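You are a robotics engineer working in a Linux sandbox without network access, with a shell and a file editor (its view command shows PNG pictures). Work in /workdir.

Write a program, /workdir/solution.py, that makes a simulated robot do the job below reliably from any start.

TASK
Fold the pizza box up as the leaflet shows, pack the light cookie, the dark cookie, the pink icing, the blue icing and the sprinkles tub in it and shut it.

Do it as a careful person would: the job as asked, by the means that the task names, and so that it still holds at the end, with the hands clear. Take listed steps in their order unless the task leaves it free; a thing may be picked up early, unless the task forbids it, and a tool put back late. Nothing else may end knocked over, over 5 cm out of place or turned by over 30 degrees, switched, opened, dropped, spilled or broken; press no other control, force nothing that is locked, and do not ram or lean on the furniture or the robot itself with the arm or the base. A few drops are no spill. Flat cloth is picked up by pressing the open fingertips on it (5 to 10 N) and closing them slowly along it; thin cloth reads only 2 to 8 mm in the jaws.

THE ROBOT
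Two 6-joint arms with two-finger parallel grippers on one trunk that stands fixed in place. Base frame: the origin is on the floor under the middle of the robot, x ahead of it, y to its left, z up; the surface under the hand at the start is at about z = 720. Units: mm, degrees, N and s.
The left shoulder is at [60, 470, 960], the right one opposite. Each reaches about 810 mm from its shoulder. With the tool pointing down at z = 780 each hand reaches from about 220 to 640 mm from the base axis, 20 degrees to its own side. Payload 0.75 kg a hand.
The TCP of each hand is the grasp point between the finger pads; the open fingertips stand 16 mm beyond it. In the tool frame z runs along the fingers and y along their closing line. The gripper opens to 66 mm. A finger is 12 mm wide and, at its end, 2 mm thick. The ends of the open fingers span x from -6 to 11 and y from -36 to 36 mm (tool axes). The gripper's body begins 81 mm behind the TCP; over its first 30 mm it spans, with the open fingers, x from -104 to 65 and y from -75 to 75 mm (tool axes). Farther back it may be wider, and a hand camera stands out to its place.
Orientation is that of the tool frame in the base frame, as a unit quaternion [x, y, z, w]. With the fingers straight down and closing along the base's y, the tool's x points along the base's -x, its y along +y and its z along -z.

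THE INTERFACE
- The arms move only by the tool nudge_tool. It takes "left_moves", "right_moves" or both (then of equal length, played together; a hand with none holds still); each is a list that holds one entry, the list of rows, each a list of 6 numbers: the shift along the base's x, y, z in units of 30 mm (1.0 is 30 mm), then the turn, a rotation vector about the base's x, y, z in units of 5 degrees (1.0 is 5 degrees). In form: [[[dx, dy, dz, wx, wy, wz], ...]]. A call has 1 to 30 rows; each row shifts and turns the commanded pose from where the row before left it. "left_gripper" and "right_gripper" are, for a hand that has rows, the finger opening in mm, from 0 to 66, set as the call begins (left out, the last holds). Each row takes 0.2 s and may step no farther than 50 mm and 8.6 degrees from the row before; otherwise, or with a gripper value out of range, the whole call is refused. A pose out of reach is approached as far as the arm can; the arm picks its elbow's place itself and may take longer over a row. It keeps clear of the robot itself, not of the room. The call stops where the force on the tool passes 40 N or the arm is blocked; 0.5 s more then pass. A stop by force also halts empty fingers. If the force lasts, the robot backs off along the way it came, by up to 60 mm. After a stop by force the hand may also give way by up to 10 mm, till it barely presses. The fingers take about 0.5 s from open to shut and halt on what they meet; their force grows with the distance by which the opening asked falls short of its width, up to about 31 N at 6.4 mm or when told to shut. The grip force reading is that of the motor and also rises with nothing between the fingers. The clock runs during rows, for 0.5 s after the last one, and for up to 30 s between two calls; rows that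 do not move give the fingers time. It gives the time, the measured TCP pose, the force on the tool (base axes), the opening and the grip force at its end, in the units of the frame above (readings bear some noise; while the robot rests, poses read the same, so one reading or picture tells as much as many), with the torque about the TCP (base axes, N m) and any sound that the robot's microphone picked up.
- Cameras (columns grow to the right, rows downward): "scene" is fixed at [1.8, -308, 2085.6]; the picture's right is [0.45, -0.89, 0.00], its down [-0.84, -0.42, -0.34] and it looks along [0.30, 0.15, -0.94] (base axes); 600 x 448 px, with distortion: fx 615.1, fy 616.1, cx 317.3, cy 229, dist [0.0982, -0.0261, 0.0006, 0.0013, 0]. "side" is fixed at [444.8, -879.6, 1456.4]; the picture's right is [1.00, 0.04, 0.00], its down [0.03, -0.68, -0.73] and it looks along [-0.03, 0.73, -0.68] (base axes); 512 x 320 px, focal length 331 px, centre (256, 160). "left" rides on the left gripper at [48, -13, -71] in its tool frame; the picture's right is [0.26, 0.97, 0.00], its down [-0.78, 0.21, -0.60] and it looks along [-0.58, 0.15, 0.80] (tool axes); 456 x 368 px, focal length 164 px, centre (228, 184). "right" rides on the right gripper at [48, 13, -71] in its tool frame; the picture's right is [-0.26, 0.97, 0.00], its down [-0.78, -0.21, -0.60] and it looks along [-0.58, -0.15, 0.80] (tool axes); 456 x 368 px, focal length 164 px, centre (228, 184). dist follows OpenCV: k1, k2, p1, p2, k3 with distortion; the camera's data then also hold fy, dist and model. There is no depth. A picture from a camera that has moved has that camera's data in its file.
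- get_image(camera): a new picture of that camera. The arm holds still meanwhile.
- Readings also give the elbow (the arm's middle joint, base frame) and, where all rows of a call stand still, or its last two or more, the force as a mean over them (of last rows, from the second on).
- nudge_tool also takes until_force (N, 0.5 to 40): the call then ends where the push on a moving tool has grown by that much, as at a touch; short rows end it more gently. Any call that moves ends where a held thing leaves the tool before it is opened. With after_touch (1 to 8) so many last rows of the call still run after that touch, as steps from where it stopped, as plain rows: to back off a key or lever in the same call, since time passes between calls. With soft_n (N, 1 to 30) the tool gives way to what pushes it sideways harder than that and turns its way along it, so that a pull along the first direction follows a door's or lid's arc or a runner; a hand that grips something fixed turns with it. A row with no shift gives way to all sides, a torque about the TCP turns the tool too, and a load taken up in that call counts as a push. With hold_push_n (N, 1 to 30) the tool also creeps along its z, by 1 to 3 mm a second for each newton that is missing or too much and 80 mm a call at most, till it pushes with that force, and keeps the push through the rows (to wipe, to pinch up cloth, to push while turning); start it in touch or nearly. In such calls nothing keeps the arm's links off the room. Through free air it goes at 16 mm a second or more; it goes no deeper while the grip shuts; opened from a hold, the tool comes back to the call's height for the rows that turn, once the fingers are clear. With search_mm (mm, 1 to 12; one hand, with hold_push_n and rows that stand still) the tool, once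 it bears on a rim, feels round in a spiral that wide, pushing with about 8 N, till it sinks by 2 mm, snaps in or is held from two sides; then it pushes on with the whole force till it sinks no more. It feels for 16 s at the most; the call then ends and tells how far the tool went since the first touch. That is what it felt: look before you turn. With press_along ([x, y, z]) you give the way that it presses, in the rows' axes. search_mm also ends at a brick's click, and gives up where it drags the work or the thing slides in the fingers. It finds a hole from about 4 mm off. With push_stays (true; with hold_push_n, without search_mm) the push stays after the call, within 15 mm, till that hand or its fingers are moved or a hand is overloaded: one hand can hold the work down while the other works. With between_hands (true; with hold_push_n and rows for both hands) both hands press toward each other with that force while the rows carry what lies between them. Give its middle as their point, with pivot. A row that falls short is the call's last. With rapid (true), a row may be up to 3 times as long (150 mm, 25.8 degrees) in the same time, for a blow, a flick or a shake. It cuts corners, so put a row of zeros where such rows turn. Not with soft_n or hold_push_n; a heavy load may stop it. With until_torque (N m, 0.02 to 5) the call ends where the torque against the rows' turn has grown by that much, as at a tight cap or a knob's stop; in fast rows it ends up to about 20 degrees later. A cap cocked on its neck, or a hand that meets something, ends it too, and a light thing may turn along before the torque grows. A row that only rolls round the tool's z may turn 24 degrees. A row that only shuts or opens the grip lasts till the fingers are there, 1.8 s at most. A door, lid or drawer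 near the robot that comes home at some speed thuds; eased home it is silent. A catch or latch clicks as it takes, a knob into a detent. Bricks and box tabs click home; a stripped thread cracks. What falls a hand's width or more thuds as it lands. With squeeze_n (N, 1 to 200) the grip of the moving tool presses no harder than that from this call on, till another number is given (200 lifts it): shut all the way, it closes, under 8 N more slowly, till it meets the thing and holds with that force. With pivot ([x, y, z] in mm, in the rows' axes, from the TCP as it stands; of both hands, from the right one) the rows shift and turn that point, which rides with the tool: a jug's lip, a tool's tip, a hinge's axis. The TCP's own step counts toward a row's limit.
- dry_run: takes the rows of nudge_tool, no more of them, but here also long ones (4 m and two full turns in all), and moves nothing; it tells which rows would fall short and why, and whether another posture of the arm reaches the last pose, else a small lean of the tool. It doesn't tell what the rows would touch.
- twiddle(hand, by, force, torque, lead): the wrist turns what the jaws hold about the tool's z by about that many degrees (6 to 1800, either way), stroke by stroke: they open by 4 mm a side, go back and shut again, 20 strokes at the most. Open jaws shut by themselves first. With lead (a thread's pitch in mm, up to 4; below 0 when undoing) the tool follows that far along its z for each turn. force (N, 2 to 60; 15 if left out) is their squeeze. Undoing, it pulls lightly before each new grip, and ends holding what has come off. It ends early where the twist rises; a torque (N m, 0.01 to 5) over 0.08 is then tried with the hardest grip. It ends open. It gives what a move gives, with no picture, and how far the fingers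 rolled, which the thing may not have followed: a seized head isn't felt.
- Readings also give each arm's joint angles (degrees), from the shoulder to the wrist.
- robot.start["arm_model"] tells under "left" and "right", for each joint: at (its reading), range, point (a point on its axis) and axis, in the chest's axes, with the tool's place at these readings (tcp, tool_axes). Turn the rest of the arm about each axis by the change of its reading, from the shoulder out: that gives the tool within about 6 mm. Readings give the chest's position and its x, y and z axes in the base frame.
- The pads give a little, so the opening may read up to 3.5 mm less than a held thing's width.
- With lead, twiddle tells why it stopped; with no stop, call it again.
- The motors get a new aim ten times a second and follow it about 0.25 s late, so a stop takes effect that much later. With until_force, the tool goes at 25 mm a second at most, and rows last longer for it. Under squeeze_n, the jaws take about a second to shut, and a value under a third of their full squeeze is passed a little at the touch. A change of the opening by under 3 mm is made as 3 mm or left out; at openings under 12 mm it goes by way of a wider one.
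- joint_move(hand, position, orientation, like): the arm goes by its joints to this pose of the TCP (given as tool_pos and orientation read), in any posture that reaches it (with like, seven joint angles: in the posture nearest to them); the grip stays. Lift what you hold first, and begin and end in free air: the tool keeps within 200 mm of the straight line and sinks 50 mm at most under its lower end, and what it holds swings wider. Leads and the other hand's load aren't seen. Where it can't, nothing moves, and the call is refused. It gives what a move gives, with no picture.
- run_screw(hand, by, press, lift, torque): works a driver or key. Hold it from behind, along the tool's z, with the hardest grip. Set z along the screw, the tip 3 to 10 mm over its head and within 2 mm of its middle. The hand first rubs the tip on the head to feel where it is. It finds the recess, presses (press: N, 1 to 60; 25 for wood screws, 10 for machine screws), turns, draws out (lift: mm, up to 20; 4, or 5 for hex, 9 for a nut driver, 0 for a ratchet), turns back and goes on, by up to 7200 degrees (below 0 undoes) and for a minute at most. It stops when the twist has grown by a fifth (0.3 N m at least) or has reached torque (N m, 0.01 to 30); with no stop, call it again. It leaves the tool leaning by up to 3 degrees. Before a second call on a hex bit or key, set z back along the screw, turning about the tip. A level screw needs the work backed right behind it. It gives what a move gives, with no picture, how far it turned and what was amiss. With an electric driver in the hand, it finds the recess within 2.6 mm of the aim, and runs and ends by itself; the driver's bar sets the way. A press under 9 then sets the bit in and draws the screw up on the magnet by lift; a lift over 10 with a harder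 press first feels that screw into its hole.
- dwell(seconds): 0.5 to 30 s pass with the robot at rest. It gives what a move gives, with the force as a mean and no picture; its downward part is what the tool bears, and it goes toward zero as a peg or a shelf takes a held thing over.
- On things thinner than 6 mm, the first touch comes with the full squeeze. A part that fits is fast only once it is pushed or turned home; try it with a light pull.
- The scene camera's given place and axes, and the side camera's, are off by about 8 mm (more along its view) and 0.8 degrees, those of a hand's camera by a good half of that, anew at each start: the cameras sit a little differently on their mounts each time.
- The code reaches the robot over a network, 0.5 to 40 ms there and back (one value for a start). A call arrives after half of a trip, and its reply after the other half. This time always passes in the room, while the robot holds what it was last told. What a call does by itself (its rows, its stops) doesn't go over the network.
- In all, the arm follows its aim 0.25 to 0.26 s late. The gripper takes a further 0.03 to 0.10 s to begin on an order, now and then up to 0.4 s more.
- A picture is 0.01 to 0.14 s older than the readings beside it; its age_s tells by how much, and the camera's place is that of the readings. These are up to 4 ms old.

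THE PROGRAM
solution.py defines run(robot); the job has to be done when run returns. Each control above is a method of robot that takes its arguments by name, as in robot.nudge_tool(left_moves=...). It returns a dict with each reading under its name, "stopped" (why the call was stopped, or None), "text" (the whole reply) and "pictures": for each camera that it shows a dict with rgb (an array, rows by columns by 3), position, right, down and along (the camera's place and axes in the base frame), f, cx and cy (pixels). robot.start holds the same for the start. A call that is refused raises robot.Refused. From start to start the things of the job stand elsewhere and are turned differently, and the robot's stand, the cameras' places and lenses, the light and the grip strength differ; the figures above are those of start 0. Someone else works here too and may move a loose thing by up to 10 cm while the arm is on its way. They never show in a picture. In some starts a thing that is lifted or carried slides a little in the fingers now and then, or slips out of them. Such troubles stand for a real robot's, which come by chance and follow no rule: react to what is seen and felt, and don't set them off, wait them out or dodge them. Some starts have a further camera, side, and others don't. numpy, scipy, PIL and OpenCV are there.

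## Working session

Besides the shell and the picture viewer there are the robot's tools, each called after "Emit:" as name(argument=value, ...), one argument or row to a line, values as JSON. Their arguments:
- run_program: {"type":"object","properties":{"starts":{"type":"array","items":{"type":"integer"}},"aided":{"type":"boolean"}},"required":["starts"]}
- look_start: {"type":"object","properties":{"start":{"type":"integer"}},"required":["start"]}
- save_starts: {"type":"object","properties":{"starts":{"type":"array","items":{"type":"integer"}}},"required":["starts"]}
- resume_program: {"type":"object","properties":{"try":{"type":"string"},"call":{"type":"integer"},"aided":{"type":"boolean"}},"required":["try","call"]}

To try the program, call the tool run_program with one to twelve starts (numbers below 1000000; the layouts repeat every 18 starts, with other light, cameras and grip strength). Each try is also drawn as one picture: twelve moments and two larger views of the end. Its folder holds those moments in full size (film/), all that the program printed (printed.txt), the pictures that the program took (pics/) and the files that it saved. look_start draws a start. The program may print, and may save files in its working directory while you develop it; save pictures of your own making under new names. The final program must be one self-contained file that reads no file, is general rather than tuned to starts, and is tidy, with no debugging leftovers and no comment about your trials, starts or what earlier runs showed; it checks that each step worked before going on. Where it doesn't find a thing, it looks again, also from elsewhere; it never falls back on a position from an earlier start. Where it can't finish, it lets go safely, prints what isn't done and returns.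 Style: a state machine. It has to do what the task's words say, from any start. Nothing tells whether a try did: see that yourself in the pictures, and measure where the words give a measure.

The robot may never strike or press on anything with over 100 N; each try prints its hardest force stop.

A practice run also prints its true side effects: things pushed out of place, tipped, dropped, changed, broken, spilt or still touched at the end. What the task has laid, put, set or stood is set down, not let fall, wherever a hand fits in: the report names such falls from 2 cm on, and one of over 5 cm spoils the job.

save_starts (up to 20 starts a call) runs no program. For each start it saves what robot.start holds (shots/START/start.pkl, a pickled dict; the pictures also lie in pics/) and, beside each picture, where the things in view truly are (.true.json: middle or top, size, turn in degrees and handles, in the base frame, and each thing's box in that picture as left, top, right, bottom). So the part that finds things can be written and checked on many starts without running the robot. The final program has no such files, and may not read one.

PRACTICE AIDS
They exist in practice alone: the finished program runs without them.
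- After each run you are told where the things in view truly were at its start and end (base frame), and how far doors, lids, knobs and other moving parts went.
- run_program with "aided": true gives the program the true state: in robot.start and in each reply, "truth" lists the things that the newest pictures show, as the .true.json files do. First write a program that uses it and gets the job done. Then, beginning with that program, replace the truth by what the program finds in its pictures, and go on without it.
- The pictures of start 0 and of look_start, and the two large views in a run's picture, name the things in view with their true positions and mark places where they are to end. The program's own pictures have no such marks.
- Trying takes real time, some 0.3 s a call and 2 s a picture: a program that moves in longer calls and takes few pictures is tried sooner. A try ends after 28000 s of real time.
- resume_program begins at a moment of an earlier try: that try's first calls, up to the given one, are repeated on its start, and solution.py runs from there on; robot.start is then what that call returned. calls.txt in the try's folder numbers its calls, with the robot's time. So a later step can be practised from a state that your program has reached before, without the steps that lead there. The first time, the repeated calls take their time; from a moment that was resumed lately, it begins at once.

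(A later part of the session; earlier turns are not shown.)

Emit:
run_program(
  starts=[1,3,0,2,5,11,12,13,14,15,16,17],
  aided=true,
)

```text
start 1: the program ran to its end; ended at 1359 s after 874 calls; force stops 0; side effects: none; picture: runs/077_start1/film.png
truly, at the start (base frame, mm): pizza box middle [375.0, -152.0, 721.0], turned 146.0 degrees; light cookie middle [334.0, 212.0, 732.0], turned -92.0 degrees; pizza box inside top [374.0, -153.0, 723.0], turned 146.0 degrees; dark cookie middle [344.0, 136.0, 732.0], turned -72.0 degrees; pink icing middle [421.0, 209.0, 735.0], turned -92.0 degrees; blue icing middle [429.0, 133.0, 735.0], turned -92.0 degrees; sprinkles tub middle [503.0, 168.0, 735.0], turned -92.0 degrees; teal party tray middle [415.0, 171.0, 725.0], turned -92.0 degrees; pizza box right side middle [280.0, -86.0, 721.0], turned to 0.0 degrees (shut 90.0, open 0.0); pizza box right front ear middle [349.0, 15.0, 721.0], turned to 0.0 degrees (shut 90.0, open 0.0); pizza box right back ear middle [212.0, -186.0, 721.0], turned to 0.0 degrees (shut 90.0, open 0.0); pizza box front wall middle [444.0, -52.0, 721.0], turned to -0.0 degrees (shut 90.0, open 0.0); pizza box wall top middle [459.0, -29.0, 721.0], turned to -0.0 degrees (shut 90.0, open 0.0); pizza box back wall middle [307.0, -251.0, 721.0], turned to -0.0 degrees (shut 90.0, open 0.0); pizza box inner wall middle [474.0, -7.0, 721.0], turned to -0.0 degrees (shut 90.0, open 0.0); pizza box left side middle [471.0, -217.0, 721.0], turned to -0.0 degrees (shut 90.0, open 0.0)
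truly, at the end (base frame, mm): pizza box middle [372.0, -138.0, 721.0], turned -178.0 degrees; light cookie middle [343.0, -180.0, 731.0], turned 178.0 degrees; pizza box inside top [372.0, -140.0, 723.0], turned -178.0 degrees; dark cookie middle [336.0, -102.0, 731.0], turned 15.0 degrees; pink icing middle [417.0, -189.0, 734.0], turned -169.0 degrees; blue icing middle [396.0, -137.0, 734.0], turned -169.0 degrees; sprinkles tub middle [419.0, -96.0, 734.0], turned -124.0 degrees; teal party tray middle [422.0, 169.0, 725.0], turned -93.0 degrees; pizza box wall top middle [368.0, -45.0, 770.0], turned to 87.5 degrees (shut 90.0, open 0.0); pizza box front wall middle [368.0, -41.0, 746.0], turned to 89.4 degrees (shut 90.0, open 0.0)
truly, parts that move: pizza box right side turns from 90 (shut) to 0 (open) degrees: 0 at the start, 0 to 144.9 on the way, 89.4 at the end; pizza box right front ear turns from 90 (shut) to 0 (open) degrees: 0 at the start, -20 to 151.6 on the way, 89.6 at the end; pizza box right back ear turns from 90 (shut) to 0 (open) degrees: 0 at the start, -20.4 to 150.5 on the way, 89.5 at the end; pizza box front wall turns from 90 (shut) to 0 (open) degrees: -0 at the start, -4.3 to 90.6 on the way, 89.4 at the end; pizza box wall top turns from 90 (shut) to 0 (open) degrees: -0 at the start, -0 to 98.3 on the way, 87.5 at the end; pizza box back wall turns from 90 (shut) to 0 (open) degrees: -0 at the start, -5.1 to 90.5 on the way, 89.2 at the end; pizza box inner wall turns from 90 (shut) to 0 (open) degrees: -0 at the start, -0 to 105.9 on the way, 91.6 at the end; pizza box left side turns from 90 (shut) to 0 (open) degrees: -0 at the start, -0 to 145.2 on the way, 90.1 at the end

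start 3: the program ran to its end; ended at 1017 s after 583 calls; force stops 0; side effects: none; picture: runs/077_start3/film.png
truly, at the start (base frame, mm): pizza box middle [413.0, -246.0, 721.0], turned 165.0 degrees; light cookie middle [524.0, 62.0, 732.0], turned 82.0 degrees; pizza box inside top [413.0, -248.0, 723.0], turned 165.0 degrees; dark cookie middle [523.0, 139.0, 732.0], turned 102.0 degrees; pink icing middle [438.0, 74.0, 735.0], turned 82.0 degrees; blue icing middle [439.0, 151.0, 735.0], turned 82.0 degrees; sprinkles tub middle [361.0, 123.0, 735.0], turned 82.0 degrees; pizza box left side middle [525.0, -275.0, 721.0], turned to 0.0 degrees (shut 90.0, open 0.0); pizza box back wall middle [382.0, -363.0, 721.0], turned to -0.0 degrees (shut 90.0, open 0.0); pizza box left back ear middle [494.0, -392.0, 721.0], turned to 0.0 degrees (shut 90.0, open 0.0); pizza box front wall middle [444.0, -129.0, 721.0], turned to -0.0 degrees (shut 90.0, open 0.0); pizza box left front ear middle [556.0, -157.0, 721.0], turned to -0.0 degrees (shut 90.0, open 0.0); pizza box right side middle [301.0, -217.0, 721.0], turned to 0.0 degrees (shut 90.0, open 0.0); pizza box wall top middle [451.0, -103.0, 721.0], turned to -0.0 degrees (shut 90.0, open 0.0); teal party tray middle [448.0, 111.0, 725.0], turned 82.0 degrees; pizza box right back ear middle [271.0, -333.0, 721.0], turned to 0.0 degrees (shut 90.0, open 0.0)
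truly, at the end (base frame, mm): pizza box middle [437.0, -399.0, 722.0], turned -172.0 degrees; light cookie middle [524.0, 62.0, 732.0], turned 82.0 degrees; pizza box inside top [437.0, -401.0, 723.0], turned -172.0 degrees; dark cookie middle [523.0, 139.0, 732.0], turned 102.0 degrees; pink icing middle [438.0, 74.0, 735.0], turned 82.0 degrees; blue icing middle [439.0, 151.0, 735.0], turned 82.0 degrees; sprinkles tub middle [361.0, 123.0, 735.0], turned 82.0 degrees; pizza box right lid wing middle [363.0, -650.0, 722.0], turned to 0.2 degrees (shut 90.0, open 0.0); pizza box lid middle [468.0, -633.0, 721.0], turned to -0.0 degrees (shut 90.0, open 0.0); pizza box lid flap middle [482.0, -743.0, 722.0], turned to 0.4 degrees (shut 90.0, open 0.0); pizza box right back ear middle [384.0, -501.0, 747.0], turned to 89.4 degrees (shut 90.0, open 0.0); pizza box back wall middle [453.0, -519.0, 722.0], turned to 0.0 degrees (shut 90.0, open 0.0); pizza box left lid wing middle [573.0, -623.0, 722.0], turned to 0.1 degrees (shut 90.0, open 0.0); pizza box left back ear middle [515.0, -483.0, 747.0], turned to 90.5 degrees (shut 90.0, open 0.0); pizza box right side middle [345.0, -411.0, 746.0], turned to 86.8 degrees (shut 90.0, open 0.0); teal party tray middle [448.0, 111.0, 725.0], turned 82.0 degrees
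truly, parts that move: pizza box left side turns from 90 (shut) to 0 (open) degrees: 0 at the start, 0 to 144.8 on the way, 86.4 at the end; pizza box back wall turns from 90 (shut) to 0 (open) degrees: -0 at the start, -2.3 to 3.3 on the way, 0 at the end; pizza box left back ear turns from 90 (shut) to 0 (open) degrees: 0 at the start, -20.2 to 152.9 on the way, 90.5 at the end; pizza box front wall turns from 90 (shut) to 0 (open) degrees: -0 at the start, -4 to 90.6 on the way, 51.6 at the end; pizza box left front ear turns from 90 (shut) to 0 (open) degrees: -0 at the start, -19.8 to 151.6 on the way, 89.7 at the end; pizza box right side turns from 90 (shut) to 0 (open) degrees: 0 at the start, 0 to 145.5 on the way, 86.8 at the end; pizza box wall top turns from 90 (shut) to 0 (open) degrees: -0 at the start, -0 to 97.7 on the way, 28.2 at the end; pizza box right back ear turns from 90 (shut) to 0 (open) degrees: 0 at the start, -22 to 151.1 on the way, 89.4 at the end

start 0: the program ran to its end; ended at 1298 s after 837 calls; force stops 0; side effects: none; picture: runs/077_start0/film.png
truly, at the start (base frame, mm): pizza box middle [364.0, -161.0, 721.0], turned 161.0 degrees; light cookie middle [333.0, 193.0, 732.0], turned -90.0 degrees; pizza box inside top [363.0, -163.0, 723.0], turned 161.0 degrees; dark cookie middle [345.0, 117.0, 732.0], turned -70.0 degrees; pink icing middle [420.0, 193.0, 735.0], turned -90.0 degrees; blue icing middle [430.0, 117.0, 735.0], turned -90.0 degrees; sprinkles tub middle [503.0, 155.0, 735.0], turned -90.0 degrees; teal party tray middle [415.0, 155.0, 725.0], turned -90.0 degrees; pizza box right side middle [255.0, -124.0, 721.0], turned to 0.0 degrees (shut 90.0, open 0.0); pizza box front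 wall middle [403.0, -47.0, 721.0], turned to -0.0 degrees (shut 90.0, open 0.0); pizza box right front ear middle [294.0, -8.0, 721.0], turned to -0.0 degrees (shut 90.0, open 0.0); pizza box wall top middle [412.0, -21.0, 721.0], turned to -0.0 degrees (shut 90.0, open 0.0); pizza box inner wall middle [420.0, 4.0, 721.0], turned to 0.0 degrees (shut 90.0, open 0.0); pizza box back wall middle [325.0, -276.0, 721.0], turned to -0.0 degrees (shut 90.0, open 0.0); pizza box left side middle [474.0, -199.0, 721.0], turned to 0.0 degrees (shut 90.0, open 0.0); pizza box right back ear middle [216.0, -238.0, 721.0], turned to 0.0 degrees (shut 90.0, open 0.0)
truly, at the end (base frame, mm): pizza box middle [373.0, -149.0, 721.0], turned -178.0 degrees; light cookie middle [345.0, -194.0, 731.0], turned 177.0 degrees; pizza box inside top [373.0, -151.0, 723.0], turned -178.0 degrees; dark cookie middle [335.0, -114.0, 731.0], turned 16.0 degrees; pink icing middle [421.0, -195.0, 734.0], turned -166.0 degrees; blue icing middle [401.0, -150.0, 734.0], turned -62.0 degrees; sprinkles tub middle [420.0, -103.0, 734.0], turned -121.0 degrees; teal party tray middle [420.0, 151.0, 725.0], turned -90.0 degrees; pizza box wall top middle [370.0, -56.0, 770.0], turned to 83.9 degrees (shut 90.0, open 0.0)
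truly, parts that move: pizza box right side turns from 90 (shut) to 0 (open) degrees: 0 at the start, -0.1 to 145.2 on the way, 89.4 at the end; pizza box front wall turns from 90 (shut) to 0 (open) degrees: -0 at the start, -4 to 90.6 on the way, 89.4 at the end; pizza box right front ear turns from 90 (shut) to 0 (open) degrees: -0 at the start, -20.9 to 152.4 on the way, 89.6 at the end; pizza box wall top turns from 90 (shut) to 0 (open) degrees: -0 at the start, -0 to 97.7 on the way, 83.9 at the end; pizza box inner wall turns from 90 (shut) to 0 (open) degrees: 0 at the start, 0 to 108 on the way, 95.2 at the end; pizza box back wall turns from 90 (shut) to 0 (open) degrees: -0 at the start, -5 to 90.5 on the way, 89.8 at the end; pizza box left side turns from 90 (shut) to 0 (open) degrees: 0 at the start, 0 to 145.3 on the way, 89.4 at the end; pizza box right back ear turns from 90 (shut) to 0 (open) degrees: 0 at the start, -21.3 to 150.8 on the way, 89.6 at the end

start 2: the program crashed; ended at 1077 s after 637 calls; force stops 0; side effects: none; picture: runs/077_start2/film.png
truly, at the start (base frame, mm): pizza box middle [408.0, -250.0, 721.0], turned 148.0 degrees; light cookie middle [328.0, 92.0, 732.0], turned -86.0 degrees; pizza box inside top [407.0, -251.0, 723.0], turned 148.0 degrees; dark cookie middle [345.0, 17.0, 732.0], turned -66.0 degrees; pink icing middle [415.0, 98.0, 735.0], turned -86.0 degrees; blue icing middle [430.0, 23.0, 735.0], turned -86.0 degrees; sprinkles tub middle [500.0, 65.0, 735.0], turned -86.0 degrees; teal party tray middle [412.0, 59.0, 725.0], turned -86.0 degrees; pizza box right side middle [310.0, -189.0, 721.0], turned to 0.0 degrees (shut 90.0, open 0.0); pizza box front wall middle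 [472.0, -147.0, 721.0], turned to -0.0 degrees (shut 90.0, open 0.0); pizza box right front ear middle [374.0, -85.0, 721.0], turned to -0.0 degrees (shut 90.0, open 0.0); pizza box wall top middle [486.0, -124.0, 721.0], turned to -0.0 degrees (shut 90.0, open 0.0); pizza box back wall middle [344.0, -352.0, 721.0], turned to -0.0 degrees (shut 90.0, open 0.0); pizza box right back ear middle [247.0, -291.0, 721.0], turned to 0.0 degrees (shut 90.0, open 0.0); pizza box inner wall middle [500.0, -101.0, 721.0], turned to 0.0 degrees (shut 90.0, open 0.0); pizza box left side middle [506.0, -311.0, 721.0], turned to 0.0 degrees (shut 90.0, open 0.0)
truly, at the end (base frame, mm): pizza box middle [394.0, -256.0, 721.0], turned -177.0 degrees; light cookie middle [322.0, 51.0, 742.0], turned -86.0 degrees; pizza box inside top [394.0, -257.0, 723.0], turned -177.0 degrees; dark cookie middle [346.0, 19.0, 732.0], turned -66.0 degrees; pink icing middle [416.0, 99.0, 735.0], turned -86.0 degrees; blue icing middle [431.0, 24.0, 735.0], turned -86.0 degrees; sprinkles tub middle [501.0, 67.0, 735.0], turned -86.0 degrees; pizza box lid flap middle [409.0, -573.0, 812.0], turned to 68.2 degrees (shut 90.0, open 0.0); pizza box right lid wing middle [318.0, -487.0, 784.0], turned to 91.1 degrees (shut 90.0, open 0.0); pizza box lid middle [405.0, -485.0, 765.0], turned to -1.9 degrees (shut 90.0, open 0.0); pizza box left lid wing middle [492.0, -478.0, 784.0], turned to 89.2 degrees (shut 90.0, open 0.0); pizza box back wall middle [400.0, -375.0, 729.0], turned to 19.3 degrees (shut 90.0, open 0.0); teal party tray middle [413.0, 61.0, 725.0], turned -86.0 degrees; lighting board middle [585.0, 565.0, 767.0], turned -180.0 degrees; pizza box right back ear middle [334.0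, -352.0, 746.0], turned to 89.2 degrees (shut 90.0, open 0.0); pizza box left back ear middle [463.0, -347.0, 746.0], turned to 88.1 degrees (shut 90.0, open 0.0)
truly, parts that move: pizza box right side turns from 90 (shut) to 0 (open) degrees: 0 at the start, 0 to 145.2 on the way, 89.4 at the end; pizza box front wall turns from 90 (shut) to 0 (open) degrees: -0 at the start, -4.3 to 90.6 on the way, 89.5 at the end; pizza box right front ear turns from 90 (shut) to 0 (open) degrees: -0 at the start, -20.8 to 152.6 on the way, 89.6 at the end; pizza box wall top turns from 90 (shut) to 0 (open) degrees: -0 at the start, -0 to 97.7 on the way, 80.3 at the end; pizza box back wall turns from 90 (shut) to 0 (open) degrees: -0 at the start, -2.5 to 50 on the way, 19.3 at the end; pizza box right back ear turns from 90 (shut) to 0 (open) degrees: 0 at the start, -21.2 to 150.5 on the way, 89.2 at the end; pizza box inner wall turns from 90 (shut) to 0 (open) degrees: 0 at the start, 0 to 108.2 on the way, 98.7 at the end; pizza box left side turns from 90 (shut) to 0 (open) degrees: 0 at the start, 0 to 145.6 on the way, 89.2 at the end
Traceback (most recent call last):
  File "solution.py", line 2021, in run
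    try: MAIN(job)
         ~~~~^^^^^
  File "solution.py", line 1865, in MAIN
    job.run()
    ~~~~~~~^^
  File "solution.py", line 1715, in run
    self.step()
    ~~~~~~~~~^^
  File "solution.py", line 1912, in <lambda>
    f = getattr(cls, name); setattr(cls, name, lambda s, *a, **k: g(f, s, *a, **k))
                                                                  ~^^^^^^^^^^^^^^^
  File "solution.py", line 1993, in _
    with open('state.pkl', 'ab') as fh: pickle.dump(snapshot(s), fh)
                                        ~~~~~~~~~~~^^^^^^^^^^^^^^^^^
_pickle.PicklingError: Can't pickle <class '<run_path>.Thing'>: import of module '<run_path>' failed

start 5: the program ran to its end; ended at 1387 s after 926 calls; force stops 0; side effects: none; picture: runs/077_start5/film.png
truly, at the start (base frame, mm): pizza box middle [317.0, -239.0, 721.0], turned -147.0 degrees; light cookie middle [415.0, 145.0, 732.0], turned -109.0 degrees; pizza box inside top [318.0, -241.0, 723.0], turned -147.0 degrees; dark cookie middle [402.0, 70.0, 732.0], turned -89.0 degrees; pink icing middle [497.0, 118.0, 735.0], turned -109.0 degrees; blue icing middle [483.0, 43.0, 735.0], turned -109.0 degrees; sprinkles tub middle [564.0, 55.0, 735.0], turned -109.0 degrees; pizza box left side middle [414.0, -177.0, 721.0], turned to 0.0 degrees (shut 90.0, open 0.0); pizza box left front ear middle [348.0, -74.0, 721.0], turned to -0.0 degrees (shut 90.0, open 0.0); pizza box front wall middle [252.0, -138.0, 721.0], turned to -0.0 degrees (shut 90.0, open 0.0); pizza box left back ear middle [479.0, -279.0, 721.0], turned to 0.0 degrees (shut 90.0, open 0.0); pizza box wall top middle [237.0, -114.0, 721.0], turned to -0.0 degrees (shut 90.0, open 0.0); pizza box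 back wall middle [382.0, -341.0, 721.0], turned to -0.0 degrees (shut 90.0, open 0.0); pizza box inner wall middle [223.0, -92.0, 721.0], turned to 0.0 degrees (shut 90.0, open 0.0); pizza box right side middle [219.0, -302.0, 721.0], turned to 0.0 degrees (shut 90.0, open 0.0); pizza box right front ear middle [154.0, -198.0, 721.0], turned to -0.0 degrees (shut 90.0, open 0.0)
truly, at the end (base frame, mm): pizza box middle [375.0, -156.0, 721.0], turned -177.0 degrees; light cookie middle [339.0, -197.0, 731.0], turned 70.0 degrees; pizza box inside top [375.0, -157.0, 723.0], turned -177.0 degrees; dark cookie middle [343.0, -132.0, 731.0], turned -175.0 degrees; pink icing middle [428.0, -200.0, 734.0], turned -150.0 degrees; blue icing middle [401.0, -150.0, 734.0], turned 166.0 degrees; sprinkles tub middle [418.0, -102.0, 734.0], turned 165.0 degrees; lighting board middle [535.0, 615.0, 767.0], turned -180.0 degrees; teal party tray middle [484.0, 81.0, 725.0], turned -109.0 degrees
truly, parts that move: pizza box left side turns from 90 (shut) to 0 (open) degrees: 0 at the start, 0 to 145 on the way, 89.4 at the end; pizza box left front ear turns from 90 (shut) to 0 (open) degrees: -0 at the start, -20.2 to 150 on the way, 89.6 at the end; pizza box front wall turns from 90 (shut) to 0 (open) degrees: -0 at the start, -4.3 to 90.6 on the way, 89.4 at the end; pizza box left back ear turns from 90 (shut) to 0 (open) degrees: 0 at the start, -20.6 to 152 on the way, 89.6 at the end; pizza box wall top turns from 90 (shut) to 0 (open) degrees: -0 at the start, -1.3 to 98.3 on the way, 85 at the end; pizza box back wall turns from 90 (shut) to 0 (open) degrees: -0 at the start, -3.8 to 90.5 on the way, 89.2 at the end; pizza box inner wall turns from 90 (shut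) to 0 (open) degrees: 0 at the start, 0 to 108.1 on the way, 94.1 at the end; pizza box right side turns from 90 (shut) to 0 (open) degrees: 0 at the start, 0 to 144.5 on the way, 89.4 at the end

start 11: the program ran to its end; ended at 1323 s after 842 calls; force stops 1, the hardest at 40 N; side effects: none; picture: runs/077_start11/film.png
truly, at the start (base frame, mm): pizza box middle [306.0, -295.0, 721.0], turned 175.0 degrees; light cookie middle [283.0, 93.0, 732.0], turned -90.0 degrees; pizza box inside top [306.0, -297.0, 723.0], turned 175.0 degrees; dark cookie middle [295.0, 17.0, 732.0], turned -70.0 degrees; pink icing middle [370.0, 93.0, 735.0], turned -90.0 degrees; blue icing middle [380.0, 17.0, 735.0], turned -90.0 degrees; sprinkles tub middle [453.0, 55.0, 735.0], turned -90.0 degrees; teal party tray middle [365.0, 55.0, 725.0], turned -90.0 degrees; pizza box left side middle [422.0, -306.0, 721.0], turned to 0.0 degrees (shut 90.0, open 0.0); pizza box left back ear middle [411.0, -425.0, 721.0], turned to 0.0 degrees (shut 90.0, open 0.0); pizza box back wall middle [296.0, -416.0, 721.0], turned to -0.0 degrees (shut 90.0, open 0.0); pizza box left front ear middle [432.0, -184.0, 721.0], turned to -0.0 degrees (shut 90.0, open 0.0); pizza box inner wall middle [322.0, -121.0, 721.0], turned to 0.0 degrees (shut 90.0, open 0.0); pizza box front wall middle [317.0, -175.0, 721.0], turned to -0.0 degrees (shut 90.0, open 0.0); pizza box wall top middle [320.0, -148.0, 721.0], turned to -0.0 degrees (shut 90.0, open 0.0); pizza box right side middle [191.0, -285.0, 721.0], turned to 0.0 degrees (shut 90.0, open 0.0)
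truly, at the end (base frame, mm): pizza box middle [373.0, -149.0, 721.0], turned -177.0 degrees; light cookie middle [335.0, -185.0, 731.0], turned -91.0 degrees; pizza box inside top [373.0, -151.0, 723.0], turned -177.0 degrees; dark cookie middle [336.0, -116.0, 731.0], turned -56.0 degrees; pink icing middle [422.0, -195.0, 734.0], turned -179.0 degrees; blue icing middle [402.0, -148.0, 734.0], turned -41.0 degrees; sprinkles tub middle [414.0, -102.0, 734.0], turned -58.0 degrees; lighting board middle [535.0, 565.0, 767.0], turned -180.0 degrees; teal party tray middle [369.0, 61.0, 725.0], turned -90.0 degrees
truly, parts that move: pizza box left side turns from 90 (shut) to 0 (open) degrees: 0 at the start, 0 to 144.6 on the way, 89.4 at the end; pizza box left back ear turns from 90 (shut) to 0 (open) degrees: 0 at the start, -19.6 to 151 on the way, 89.5 at the end; pizza box back wall turns from 90 (shut) to 0 (open) degrees: -0 at the start, -3.4 to 90.5 on the way, 89.5 at the end; pizza box left front ear turns from 90 (shut) to 0 (open) degrees: -0 at the start, -19.2 to 152.2 on the way, 89.6 at the end; pizza box inner wall turns from 90 (shut) to 0 (open) degrees: 0 at the start, 0 to 108 on the way, 96.5 at the end; pizza box front wall turns from 90 (shut) to 0 (open) degrees: -0 at the start, -4 to 90.7 on the way, 89.4 at the end; pizza box wall top turns from 90 (shut) to 0 (open) degrees: -0 at the start, -0 to 98.3 on the way, 82.6 at the end; pizza box right side turns from 90 (shut) to 0 (open) degrees: 0 at the start, 0 to 144.4 on the way, 89.6 at the end

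start 12: the program crashed; ended at 1041 s after 638 calls; force stops 0; side effects: none; picture: runs/077_start12/film.png
truly, at the start (base frame, mm): pizza box middle [442.0, -243.0, 721.0], turned 148.0 degrees; light cookie middle [392.0, 157.0, 732.0], turned -100.0 degrees; pizza box inside top [441.0, -245.0, 723.0], turned 148.0 degrees; dark cookie middle [390.0, 80.0, 732.0], turned -80.0 degrees; pink icing middle [478.0, 141.0, 735.0], turned -100.0 degrees; blue icing middle [474.0, 65.0, 735.0], turned -100.0 degrees; sprinkles tub middle [553.0, 89.0, 735.0], turned -100.0 degrees; teal party tray middle [466.0, 105.0, 725.0], turned -100.0 degrees; pizza box right side middle [344.0, -182.0, 721.0], turned to 0.0 degrees (shut 90.0, open 0.0); pizza box right front ear middle [409.0, -78.0, 721.0], turned to -0.0 degrees (shut 90.0, open 0.0); pizza box right back ear middle [280.0, -284.0, 721.0], turned to 0.0 degrees (shut 90.0, open 0.0); pizza box front wall middle [506.0, -141.0, 721.0], turned to -0.0 degrees (shut 90.0, open 0.0); pizza box wall top middle [521.0, -118.0, 721.0], turned to -0.0 degrees (shut 90.0, open 0.0); pizza box back wall middle [378.0, -346.0, 721.0], turned to -0.0 degrees (shut 90.0, open 0.0); pizza box inner wall middle [535.0, -95.0, 721.0], turned to 0.0 degrees (shut 90.0, open 0.0); pizza box right lid wing middle [225.0, -390.0, 721.0], turned to 0.0 degrees (shut 90.0, open 0.0)
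truly, at the end (base frame, mm): pizza box middle [387.0, -262.0, 721.0], turned -177.0 degrees; light cookie middle [344.0, 48.0, 738.0], turned -54.0 degrees; pizza box inside top [387.0, -264.0, 723.0], turned -177.0 degrees; dark cookie middle [390.0, 80.0, 732.0], turned -81.0 degrees; pink icing middle [478.0, 141.0, 735.0], turned -101.0 degrees; blue icing middle [474.0, 65.0, 735.0], turned -101.0 degrees; sprinkles tub middle [553.0, 89.0, 735.0], turned -101.0 degrees; pizza box lid flap middle [406.0, -582.0, 806.0], turned to 67.9 degrees (shut 90.0, open 0.0); pizza box right lid wing middle [314.0, -495.0, 781.0], turned to 89.8 degrees (shut 90.0, open 0.0); pizza box lid middle [401.0, -492.0, 762.0], turned to -2.1 degrees (shut 90.0, open 0.0); pizza box left lid wing middle [488.0, -485.0, 781.0], turned to 89.4 degrees (shut 90.0, open 0.0); teal party tray middle [466.0, 105.0, 725.0], turned -101.0 degrees; pizza box back wall middle [394.0, -381.0, 729.0], turned to 18.1 degrees (shut 90.0, open 0.0); pizza box right back ear middle [328.0, -359.0, 745.0], turned to 89.8 degrees (shut 90.0, open 0.0); pizza box left back ear middle [457.0, -351.0, 746.0], turned to 89.0 degrees (shut 90.0, open 0.0); lighting board middle [585.0, 615.0, 767.0], turned -180.0 degrees
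truly, parts that move: pizza box right side turns from 90 (shut) to 0 (open) degrees: 0 at the start, 0 to 145.9 on the way, 90.8 at the end; pizza box right front ear turns from 90 (shut) to 0 (open) degrees: -0 at the start, -22.5 to 151.2 on the way, 89.6 at the end; pizza box right back ear turns from 90 (shut) to 0 (open) degrees: 0 at the start, -22.9 to 151.4 on the way, 89.8 at the end; pizza box front wall turns from 90 (shut) to 0 (open) degrees: -0 at the start, -3.4 to 90.6 on the way, 89.5 at the end; pizza box wall top turns from 90 (shut) to 0 (open) degrees: -0 at the start, -0 to 97.7 on the way, 80.2 at the end; pizza box back wall turns from 90 (shut) to 0 (open) degrees: -0 at the start, -2.5 to 49.5 on the way, 18.1 at the end; pizza box inner wall turns from 90 (shut) to 0 (open) degrees: 0 at the start, 0 to 109 on the way, 98.8 at the end; pizza box right lid wing turns from 90 (shut) to 0 (open) degrees: 0 at the start, -0.6 to 150.4 on the way, 89.8 at the end
Traceback (most recent call last):
  File "solution.py", line 2021, in run
    try: MAIN(job)
         ~~~~^^^^^
  File "solution.py", line 1865, in MAIN
    job.run()
    ~~~~~~~^^
  File "solution.py", line 1715, in run
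    self.step()
    ~~~~~~~~~^^
  File "solution.py", line 1912, in <lambda>
    f = getattr(cls, name); setattr(cls, name, lambda s, *a, **k: g(f, s, *a, **k))
                                                                  ~^^^^^^^^^^^^^^^
  File "solution.py", line 1993, in _
    with open('state.pkl', 'ab') as fh: pickle.dump(snapshot(s), fh)
                                        ~~~~~~~~~~~^^^^^^^^^^^^^^^^^
_pickle.PicklingError: Can't pickle <class '<run_path>.Thing'>: import of module '<run_path>' failed

start 13: the program ran to its end; ended at 1303 s after 833 calls; force stops 0; side effects: none; picture: runs/077_start13/film.png
truly, at the start (base frame, mm): pizza box middle [358.0, -161.0, 721.0], turned -180.0 degrees; light cookie middle [331.0, 256.0, 732.0], turned -92.0 degrees; pizza box inside top [358.0, -163.0, 723.0], turned -180.0 degrees; dark cookie middle [341.0, 179.0, 732.0], turned -72.0 degrees; pink icing middle [418.0, 253.0, 735.0], turned -92.0 degrees; blue icing middle [426.0, 176.0, 735.0], turned -92.0 degrees; sprinkles tub middle [500.0, 212.0, 735.0], turned -92.0 degrees; pizza box right front ear middle [242.0, -39.0, 721.0], turned to -0.0 degrees (shut 90.0, open 0.0); pizza box front wall middle [358.0, -40.0, 721.0], turned to -0.0 degrees (shut 90.0, open 0.0); pizza box wall top middle [358.0, -13.0, 721.0], turned to -0.0 degrees (shut 90.0, open 0.0); pizza box inner wall middle [358.0, 14.0, 721.0], turned to 0.0 degrees (shut 90.0, open 0.0); pizza box right side middle [243.0, -162.0, 721.0], turned to 0.0 degrees (shut 90.0, open 0.0); teal party tray middle [412.0, 215.0, 725.0], turned -92.0 degrees; pizza box left front ear middle [473.0, -38.0, 721.0], turned to -0.0 degrees (shut 90.0, open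 0.0); pizza box left side middle [474.0, -161.0, 721.0], turned to 0.0 degrees (shut 90.0, open 0.0); pizza box right back ear middle [243.0, -282.0, 721.0], turned to 0.0 degrees (shut 90.0, open 0.0)
truly, at the end (base frame, mm): pizza box middle [371.0, -143.0, 721.0], turned -178.0 degrees; light cookie middle [345.0, -186.0, 731.0], turned 176.0 degrees; pizza box inside top [371.0, -145.0, 723.0], turned -178.0 degrees; dark cookie middle [332.0, -107.0, 731.0], turned 13.0 degrees; pink icing middle [418.0, -191.0, 734.0], turned 178.0 degrees; blue icing middle [397.0, -143.0, 734.0], turned -168.0 degrees; sprinkles tub middle [415.0, -95.0, 734.0], turned -155.0 degrees; teal party tray middle [417.0, 211.0, 725.0], turned -92.0 degrees; pizza box wall top middle [368.0, -50.0, 770.0], turned to 82.8 degrees (shut 90.0, open 0.0)
truly, parts that move: pizza box right front ear turns from 90 (shut) to 0 (open) degrees: -0 at the start, -20.7 to 151.1 on the way, 89.6 at the end; pizza box front wall turns from 90 (shut) to 0 (open) degrees: -0 at the start, -6.9 to 90.6 on the way, 89.5 at the end; pizza box wall top turns from 90 (shut) to 0 (open) degrees: -0 at the start, -0 to 98 on the way, 82.8 at the end; pizza box inner wall turns from 90 (shut) to 0 (open) degrees: 0 at the start, 0 to 109.1 on the way, 96.3 at the end; pizza box right side turns from 90 (shut) to 0 (open) degrees: 0 at the start, 0 to 145.1 on the way, 91.2 at the end; pizza box left front ear turns from 90 (shut) to 0 (open) degrees: -0 at the start, -19.5 to 149.7 on the way, 89.6 at the end; pizza box left side turns from 90 (shut) to 0 (open) degrees: 0 at the start, -0.1 to 144.7 on the way, 89.8 at the end; pizza box right back ear turns from 90 (shut) to 0 (open) degrees: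 0 at the start, -21.1 to 150.9 on the way, 89.5 at the end

start 14: the program crashed; ended at 1256 s after 780 calls; force stops 0; side effects: none; picture: runs/077_start14/film.png
truly, at the start (base frame, mm): pizza box middle [443.0, -316.0, 721.0], turned -171.0 degrees; light cookie middle [367.0, 118.0, 732.0], turned -105.0 degrees; pizza box inside top [443.0, -317.0, 723.0], turned -171.0 degrees; dark cookie middle [360.0, 41.0, 732.0], turned -85.0 degrees; pink icing middle [452.0, 95.0, 735.0], turned -105.0 degrees; blue icing middle [442.0, 19.0, 735.0], turned -105.0 degrees; sprinkles tub middle [522.0, 38.0, 735.0], turned -105.0 degrees; pizza box front wall middle [424.0, -196.0, 721.0], turned to -0.0 degrees (shut 90.0, open 0.0); pizza box right side middle [329.0, -334.0, 721.0], turned to 0.0 degrees (shut 90.0, open 0.0); pizza box wall top middle [420.0, -169.0, 721.0], turned to -0.0 degrees (shut 90.0, open 0.0); pizza box right front ear middle [310.0, -213.0, 721.0], turned to -0.0 degrees (shut 90.0, open 0.0); pizza box inner wall middle [416.0, -143.0, 721.0], turned to 0.0 degrees (shut 90.0, open 0.0); pizza box left side middle [557.0, -298.0, 721.0], turned to 0.0 degrees (shut 90.0, open 0.0); pizza box left front ear middle [538.0, -177.0, 721.0], turned to -0.0 degrees (shut 90.0, open 0.0); pizza box back wall middle [462.0, -435.0, 721.0], turned to -0.0 degrees (shut 90.0, open 0.0); pizza box right back ear middle [348.0, -452.0, 721.0], turned to 0.0 degrees (shut 90.0, open 0.0)
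truly, at the end (base frame, mm): pizza box middle [390.0, -264.0, 721.0], turned -177.0 degrees; light cookie middle [368.0, -301.0, 731.0], turned 170.0 degrees; pizza box inside top [390.0, -265.0, 723.0], turned -177.0 degrees; dark cookie middle [361.0, 42.0, 732.0], turned -84.0 degrees; pink icing middle [452.0, 97.0, 735.0], turned -105.0 degrees; blue icing middle [443.0, 21.0, 735.0], turned -105.0 degrees; sprinkles tub middle [523.0, 39.0, 735.0], turned -105.0 degrees; pizza box lid flap middle [406.0, -583.0, 807.0], turned to 68.3 degrees (shut 90.0, open 0.0); pizza box right lid wing middle [315.0, -496.0, 781.0], turned to 90.7 degrees (shut 90.0, open 0.0); pizza box lid middle [402.0, -494.0, 762.0], turned to -2.1 degrees (shut 90.0, open 0.0); pizza box left lid wing middle [489.0, -487.0, 781.0], turned to 88.6 degrees (shut 90.0, open 0.0); pizza box back wall middle [396.0, -383.0, 729.0], turned to 18.3 degrees (shut 90.0, open 0.0); pizza box right back ear middle [330.0, -360.0, 746.0], turned to 89.5 degrees (shut 90.0, open 0.0); pizza box left back ear middle [459.0, -354.0, 746.0], turned to 89.4 degrees (shut 90.0, open 0.0); lighting board middle [585.0, 565.0, 767.0], turned -180.0 degrees; teal party tray middle [438.0, 62.0, 725.0], turned -105.0 degrees
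truly, parts that move: pizza box front wall turns from 90 (shut) to 0 (open) degrees: -0 at the start, -4.9 to 90.7 on the way, 89.4 at the end; pizza box right side turns from 90 (shut) to 0 (open) degrees: 0 at the start, 0 to 142.3 on the way, 89 at the end; pizza box wall top turns from 90 (shut) to 0 (open) degrees: -0 at the start, -0 to 98.2 on the way, 84.6 at the end; pizza box right front ear turns from 90 (shut) to 0 (open) degrees: -0 at the start, -17.4 to 152.1 on the way, 89.6 at the end; pizza box inner wall turns from 90 (shut) to 0 (open) degrees: 0 at the start, 0 to 105.5 on the way, 94.5 at the end; pizza box left side turns from 90 (shut) to 0 (open) degrees: 0 at the start, 0 to 145.2 on the way, 89.8 at the end; pizza box left front ear turns from 90 (shut) to 0 (open) degrees: -0 at the start, -20.7 to 152.2 on the way, 89.6 at the end; pizza box back wall turns from 90 (shut) to 0 (open) degrees: -0 at the start, -2.4 to 48.7 on the way, 18.3 at the end
Traceback (most recent call last):
  File "solution.py", line 2021, in run
    try: MAIN(job)
         ~~~~^^^^^
  File "solution.py", line 1865, in MAIN
    job.run()
    ~~~~~~~^^
  File "solution.py", line 1715, in run
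    self.step()
    ~~~~~~~~~^^
  File "solution.py", line 1912, in <lambda>
    f = getattr(cls, name); setattr(cls, name, lambda s, *a, **k: g(f, s, *a, **k))
                                                                  ~^^^^^^^^^^^^^^^
  File "solution.py", line 1993, in _
    with open('state.pkl', 'ab') as fh: pickle.dump(snapshot(s), fh)
                                        ~~~~~~~~~~~^^^^^^^^^^^^^^^^^
_pickle.PicklingError: Can't pickle <class '<run_path>.Thing'>: import of module '<run_path>' failed

start 15: the program ran to its end; ended at 1240 s after 779 calls; force stops 0; side effects: none; picture: runs/077_start15/film.png
truly, at the start (base frame, mm): pizza box middle [383.0, -336.0, 721.0], turned 171.0 degrees; light cookie middle [342.0, 52.0, 732.0], turned -100.0 degrees; pizza box inside top [382.0, -337.0, 723.0], turned 171.0 degrees; dark cookie middle [341.0, -25.0, 732.0], turned -80.0 degrees; pink icing middle [427.0, 37.0, 735.0], turned -100.0 degrees; blue icing middle [425.0, -39.0, 735.0], turned -100.0 degrees; sprinkles tub middle [503.0, -14.0, 735.0], turned -100.0 degrees; teal party tray middle [416.0, 1.0, 725.0], turned -100.0 degrees; pizza box front wall middle [401.0, -216.0, 721.0], turned to -0.0 degrees (shut 90.0, open 0.0); pizza box right front ear middle [287.0, -197.0, 721.0], turned to -0.0 degrees (shut 90.0, open 0.0); pizza box wall top middle [406.0, -189.0, 721.0], turned to -0.0 degrees (shut 90.0, open 0.0); pizza box inner wall middle [410.0, -163.0, 721.0], turned to 0.0 degrees (shut 90.0, open 0.0); pizza box right side middle [268.0, -318.0, 721.0], turned to 0.0 degrees (shut 90.0, open 0.0); pizza box left front ear middle [516.0, -233.0, 721.0], turned to -0.0 degrees (shut 90.0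, open 0.0); pizza box left side middle [497.0, -353.0, 721.0], turned to 0.0 degrees (shut 90.0, open 0.0); pizza box back wall middle [364.0, -455.0, 721.0], turned to -0.0 degrees (shut 90.0, open 0.0)
truly, at the end (base frame, mm): pizza box middle [409.0, -217.0, 721.0], turned -171.0 degrees; light cookie middle [374.0, -256.0, 731.0], turned -39.0 degrees; pizza box inside top [409.0, -218.0, 723.0], turned -171.0 degrees; dark cookie middle [368.0, -189.0, 731.0], turned -171.0 degrees; pink icing middle [464.0, -263.0, 734.0], turned -71.0 degrees; blue icing middle [438.0, -211.0, 734.0], turned 169.0 degrees; sprinkles tub middle [440.0, -164.0, 734.0], turned -40.0 degrees; lighting board middle [585.0, 515.0, 767.0], turned -180.0 degrees; pizza box right back ear middle [359.0, -319.0, 746.0], turned to 89.4 degrees (shut 90.0, open 0.0); pizza box back wall middle [424.0, -313.0, 746.0], turned to 87.9 degrees (shut 90.0, open 0.0); teal party tray middle [419.0, 4.0, 725.0], turned -99.0 degrees; pizza box left back ear middle [487.0, -299.0, 746.0], turned to 89.4 degrees (shut 90.0, open 0.0)
truly, parts that move: pizza box front wall turns from 90 (shut) to 0 (open) degrees: -0 at the start, -3.8 to 90.6 on the way, 89.4 at the end; pizza box right front ear turns from 90 (shut) to 0 (open) degrees: -0 at the start, -18.2 to 152.7 on the way, 89.6 at the end; pizza box wall top turns from 90 (shut) to 0 (open) degrees: -0 at the start, -0 to 97.9 on the way, 82.9 at the end; pizza box inner wall turns from 90 (shut) to 0 (open) degrees: 0 at the start, 0 to 108.4 on the way, 96.2 at the end; pizza box right side turns from 90 (shut) to 0 (open) degrees: 0 at the start, 0 to 144.2 on the way, 89.5 at the end; pizza box left front ear turns from 90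 (shut) to 0 (open) degrees: -0 at the start, -19 to 148.4 on the way, 89.6 at the end; pizza box left side turns from 90 (shut) to 0 (open) degrees: 0 at the start, 0 to 144.5 on the way, 89.5 at the end; pizza box back wall turns from 90 (shut) to 0 (open) degrees: -0 at the start, -2.4 to 90.5 on the way, 87.9 at the end

start 16: the program ran to its end; ended at 1375 s after 864 calls; force stops 0; side effects: none; picture: runs/077_start16/film.png
truly, at the start (base frame, mm): pizza box middle [307.0, -263.0, 721.0], turned 158.0 degrees; light cookie middle [281.0, 150.0, 732.0], turned -94.0 degrees; pizza box inside top [307.0, -264.0, 723.0], turned 158.0 degrees; dark cookie middle [288.0, 73.0, 732.0], turned -74.0 degrees; pink icing middle [368.0, 144.0, 735.0], turned -94.0 degrees; blue icing middle [372.0, 67.0, 735.0], turned -94.0 degrees; sprinkles tub middle [448.0, 100.0, 735.0], turned -94.0 degrees; teal party tray middle [360.0, 106.0, 725.0], turned -94.0 degrees; pizza box front wall middle [352.0, -150.0, 721.0], turned to -0.0 degrees (shut 90.0, open 0.0); pizza box wall top middle [362.0, -125.0, 721.0], turned to -0.0 degrees (shut 90.0, open 0.0); pizza box left front ear middle [460.0, -191.0, 721.0], turned to -0.0 degrees (shut 90.0, open 0.0); pizza box inner wall middle [372.0, -100.0, 721.0], turned to -0.0 degrees (shut 90.0, open 0.0); pizza box left side middle [415.0, -305.0, 721.0], turned to 0.0 degrees (shut 90.0, open 0.0); pizza box right front ear middle [245.0, -106.0, 721.0], turned to -0.0 degrees (shut 90.0, open 0.0); pizza box right side middle [200.0, -220.0, 721.0], turned to 0.0 degrees (shut 90.0, open 0.0); pizza box back wall middle [263.0, -375.0, 721.0], turned to -0.0 degrees (shut 90.0, open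 0.0)
truly, at the end (base frame, mm): pizza box middle [374.0, -148.0, 721.0], turned -175.0 degrees; light cookie middle [339.0, -186.0, 731.0], turned -77.0 degrees; pizza box inside top [375.0, -150.0, 723.0], turned -175.0 degrees; dark cookie middle [336.0, -114.0, 731.0], turned -57.0 degrees; pink icing middle [421.0, -196.0, 734.0], turned -62.0 degrees; blue icing middle [402.0, -149.0, 734.0], turned -48.0 degrees; sprinkles tub middle [413.0, -104.0, 734.0], turned -64.0 degrees; teal party tray middle [361.0, 109.0, 725.0], turned -94.0 degrees; lighting board middle [535.0, 615.0, 767.0], turned -180.0 degrees
truly, parts that move: pizza box front wall turns from 90 (shut) to 0 (open) degrees: -0 at the start, -3.8 to 90.6 on the way, 89.4 at the end; pizza box wall top turns from 90 (shut) to 0 (open) degrees: -0 at the start, -0 to 98.1 on the way, 85.9 at the end; pizza box left front ear turns from 90 (shut) to 0 (open) degrees: -0 at the start, -18.4 to 149.6 on the way, 89.6 at the end; pizza box inner wall turns from 90 (shut) to 0 (open) degrees: -0 at the start, -0 to 108.3 on the way, 93.2 at the end; pizza box left side turns from 90 (shut) to 0 (open) degrees: 0 at the start, 0 to 144.3 on the way, 89.4 at the end; pizza box right front ear turns from 90 (shut) to 0 (open) degrees: -0 at the start, -20.3 to 151.6 on the way, 89.6 at the end; pizza box right side turns from 90 (shut) to 0 (open) degrees: 0 at the start, 0 to 144.9 on the way, 89.4 at the end; pizza box back wall turns from 90 (shut) to 0 (open) degrees: -0 at the start, -3.1 to 90.5 on the way, 89.9 at the end

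start 17: the program ran to its end; ended at 1565 s after 1041 calls; force stops 0; side effects: none; picture: runs/077_start17/film.png
truly, at the start (base frame, mm): pizza box middle [302.0, -185.0, 721.0], turned -177.0 degrees; light cookie middle [352.0, 228.0, 732.0], turned -108.0 degrees; pizza box inside top [302.0, -187.0, 723.0], turned -177.0 degrees; dark cookie middle [341.0, 152.0, 732.0], turned -88.0 degrees; pink icing middle [435.0, 202.0, 735.0], turned -108.0 degrees; blue icing middle [422.0, 126.0, 735.0], turned -108.0 degrees; sprinkles tub middle [503.0, 140.0, 735.0], turned -108.0 degrees; teal party tray middle [419.0, 167.0, 725.0], turned -108.0 degrees; pizza box front wall middle [295.0, -65.0, 721.0], turned to -0.0 degrees (shut 90.0, open 0.0); pizza box wall top middle [294.0, -37.0, 721.0], turned to -0.0 degrees (shut 90.0, open 0.0); pizza box inner wall middle [292.0, -10.0, 721.0], turned to 0.0 degrees (shut 90.0, open 0.0); pizza box right front ear middle [180.0, -70.0, 721.0], turned to -0.0 degrees (shut 90.0, open 0.0); pizza box left front ear middle [410.0, -57.0, 721.0], turned to -0.0 degrees (shut 90.0, open 0.0); pizza box right side middle [186.0, -192.0, 721.0], turned to 0.0 degrees (shut 90.0, open 0.0); pizza box left side middle [417.0, -179.0, 721.0], turned to 0.0 degrees (shut 90.0, open 0.0); pizza box back wall middle [309.0, -306.0, 721.0], turned to -0.0 degrees (shut 90.0, open 0.0)
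truly, at the end (base frame, mm): pizza box middle [358.0, -69.0, 721.0], turned -175.0 degrees; light cookie middle [335.0, -116.0, 731.0], turned 161.0 degrees; pizza box inside top [358.0, -71.0, 723.0], turned -175.0 degrees; dark cookie middle [320.0, -43.0, 731.0], turned -164.0 degrees; pink icing middle [403.0, -116.0, 734.0], turned 178.0 degrees; blue icing middle [387.0, -73.0, 734.0], turned 176.0 degrees; sprinkles tub middle [507.0, 137.0, 735.0], turned -108.0 degrees; teal party tray middle [424.0, 165.0, 725.0], turned -108.0 degrees; pizza box lid flap middle [383.0, -387.0, 808.0], turned to 68.4 degrees (shut 90.0, open 0.0); pizza box wall top middle [350.0, 24.0, 770.0], turned to 87.5 degrees (shut 90.0, open 0.0); pizza box front wall middle [350.0, 28.0, 746.0], turned to 89.4 degrees (shut 90.0, open 0.0); pizza box left front ear middle [412.0, 29.0, 745.0], turned to 89.6 degrees (shut 90.0, open 0.0); pizza box inner wall middle [351.0, 21.0, 746.0], turned to 91.7 degrees (shut 90.0, open 0.0); pizza box right front ear middle [288.0, 19.0, 746.0], turned to 89.6 degrees (shut 90.0, open 0.0); lighting board middle [535.0, 665.0, 767.0], turned -180.0 degrees; pizza box lid middle [376.0, -298.0, 763.0], turned to -1.8 degrees (shut 90.0, open 0.0)
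truly, parts that move: pizza box front wall turns from 90 (shut) to 0 (open) degrees: -0 at the start, -3.6 to 90.7 on the way, 89.4 at the end; pizza box wall top turns from 90 (shut) to 0 (open) degrees: -0 at the start, -0 to 98.4 on the way, 87.5 at the end; pizza box inner wall turns from 90 (shut) to 0 (open) degrees: 0 at the start, 0 to 105.3 on the way, 91.7 at the end; pizza box right front ear turns from 90 (shut) to 0 (open) degrees: -0 at the start, -18.1 to 152.3 on the way, 89.6 at the end; pizza box left front ear turns from 90 (shut) to 0 (open) degrees: -0 at the start, -19.9 to 148.5 on the way, 89.6 at the end; pizza box right side turns from 90 (shut) to 0 (open) degrees: 0 at the start, 0 to 144.2 on the way, 89.1 at the end; pizza box left side turns from 90 (shut) to 0 (open) degrees: 0 at the start, 0 to 144.9 on the way, 90.2 at the end; pizza box back wall turns from 90 (shut) to 0 (open) degrees: -0 at the start, -2.2 to 49.1 on the way, 18.3 at the end
```

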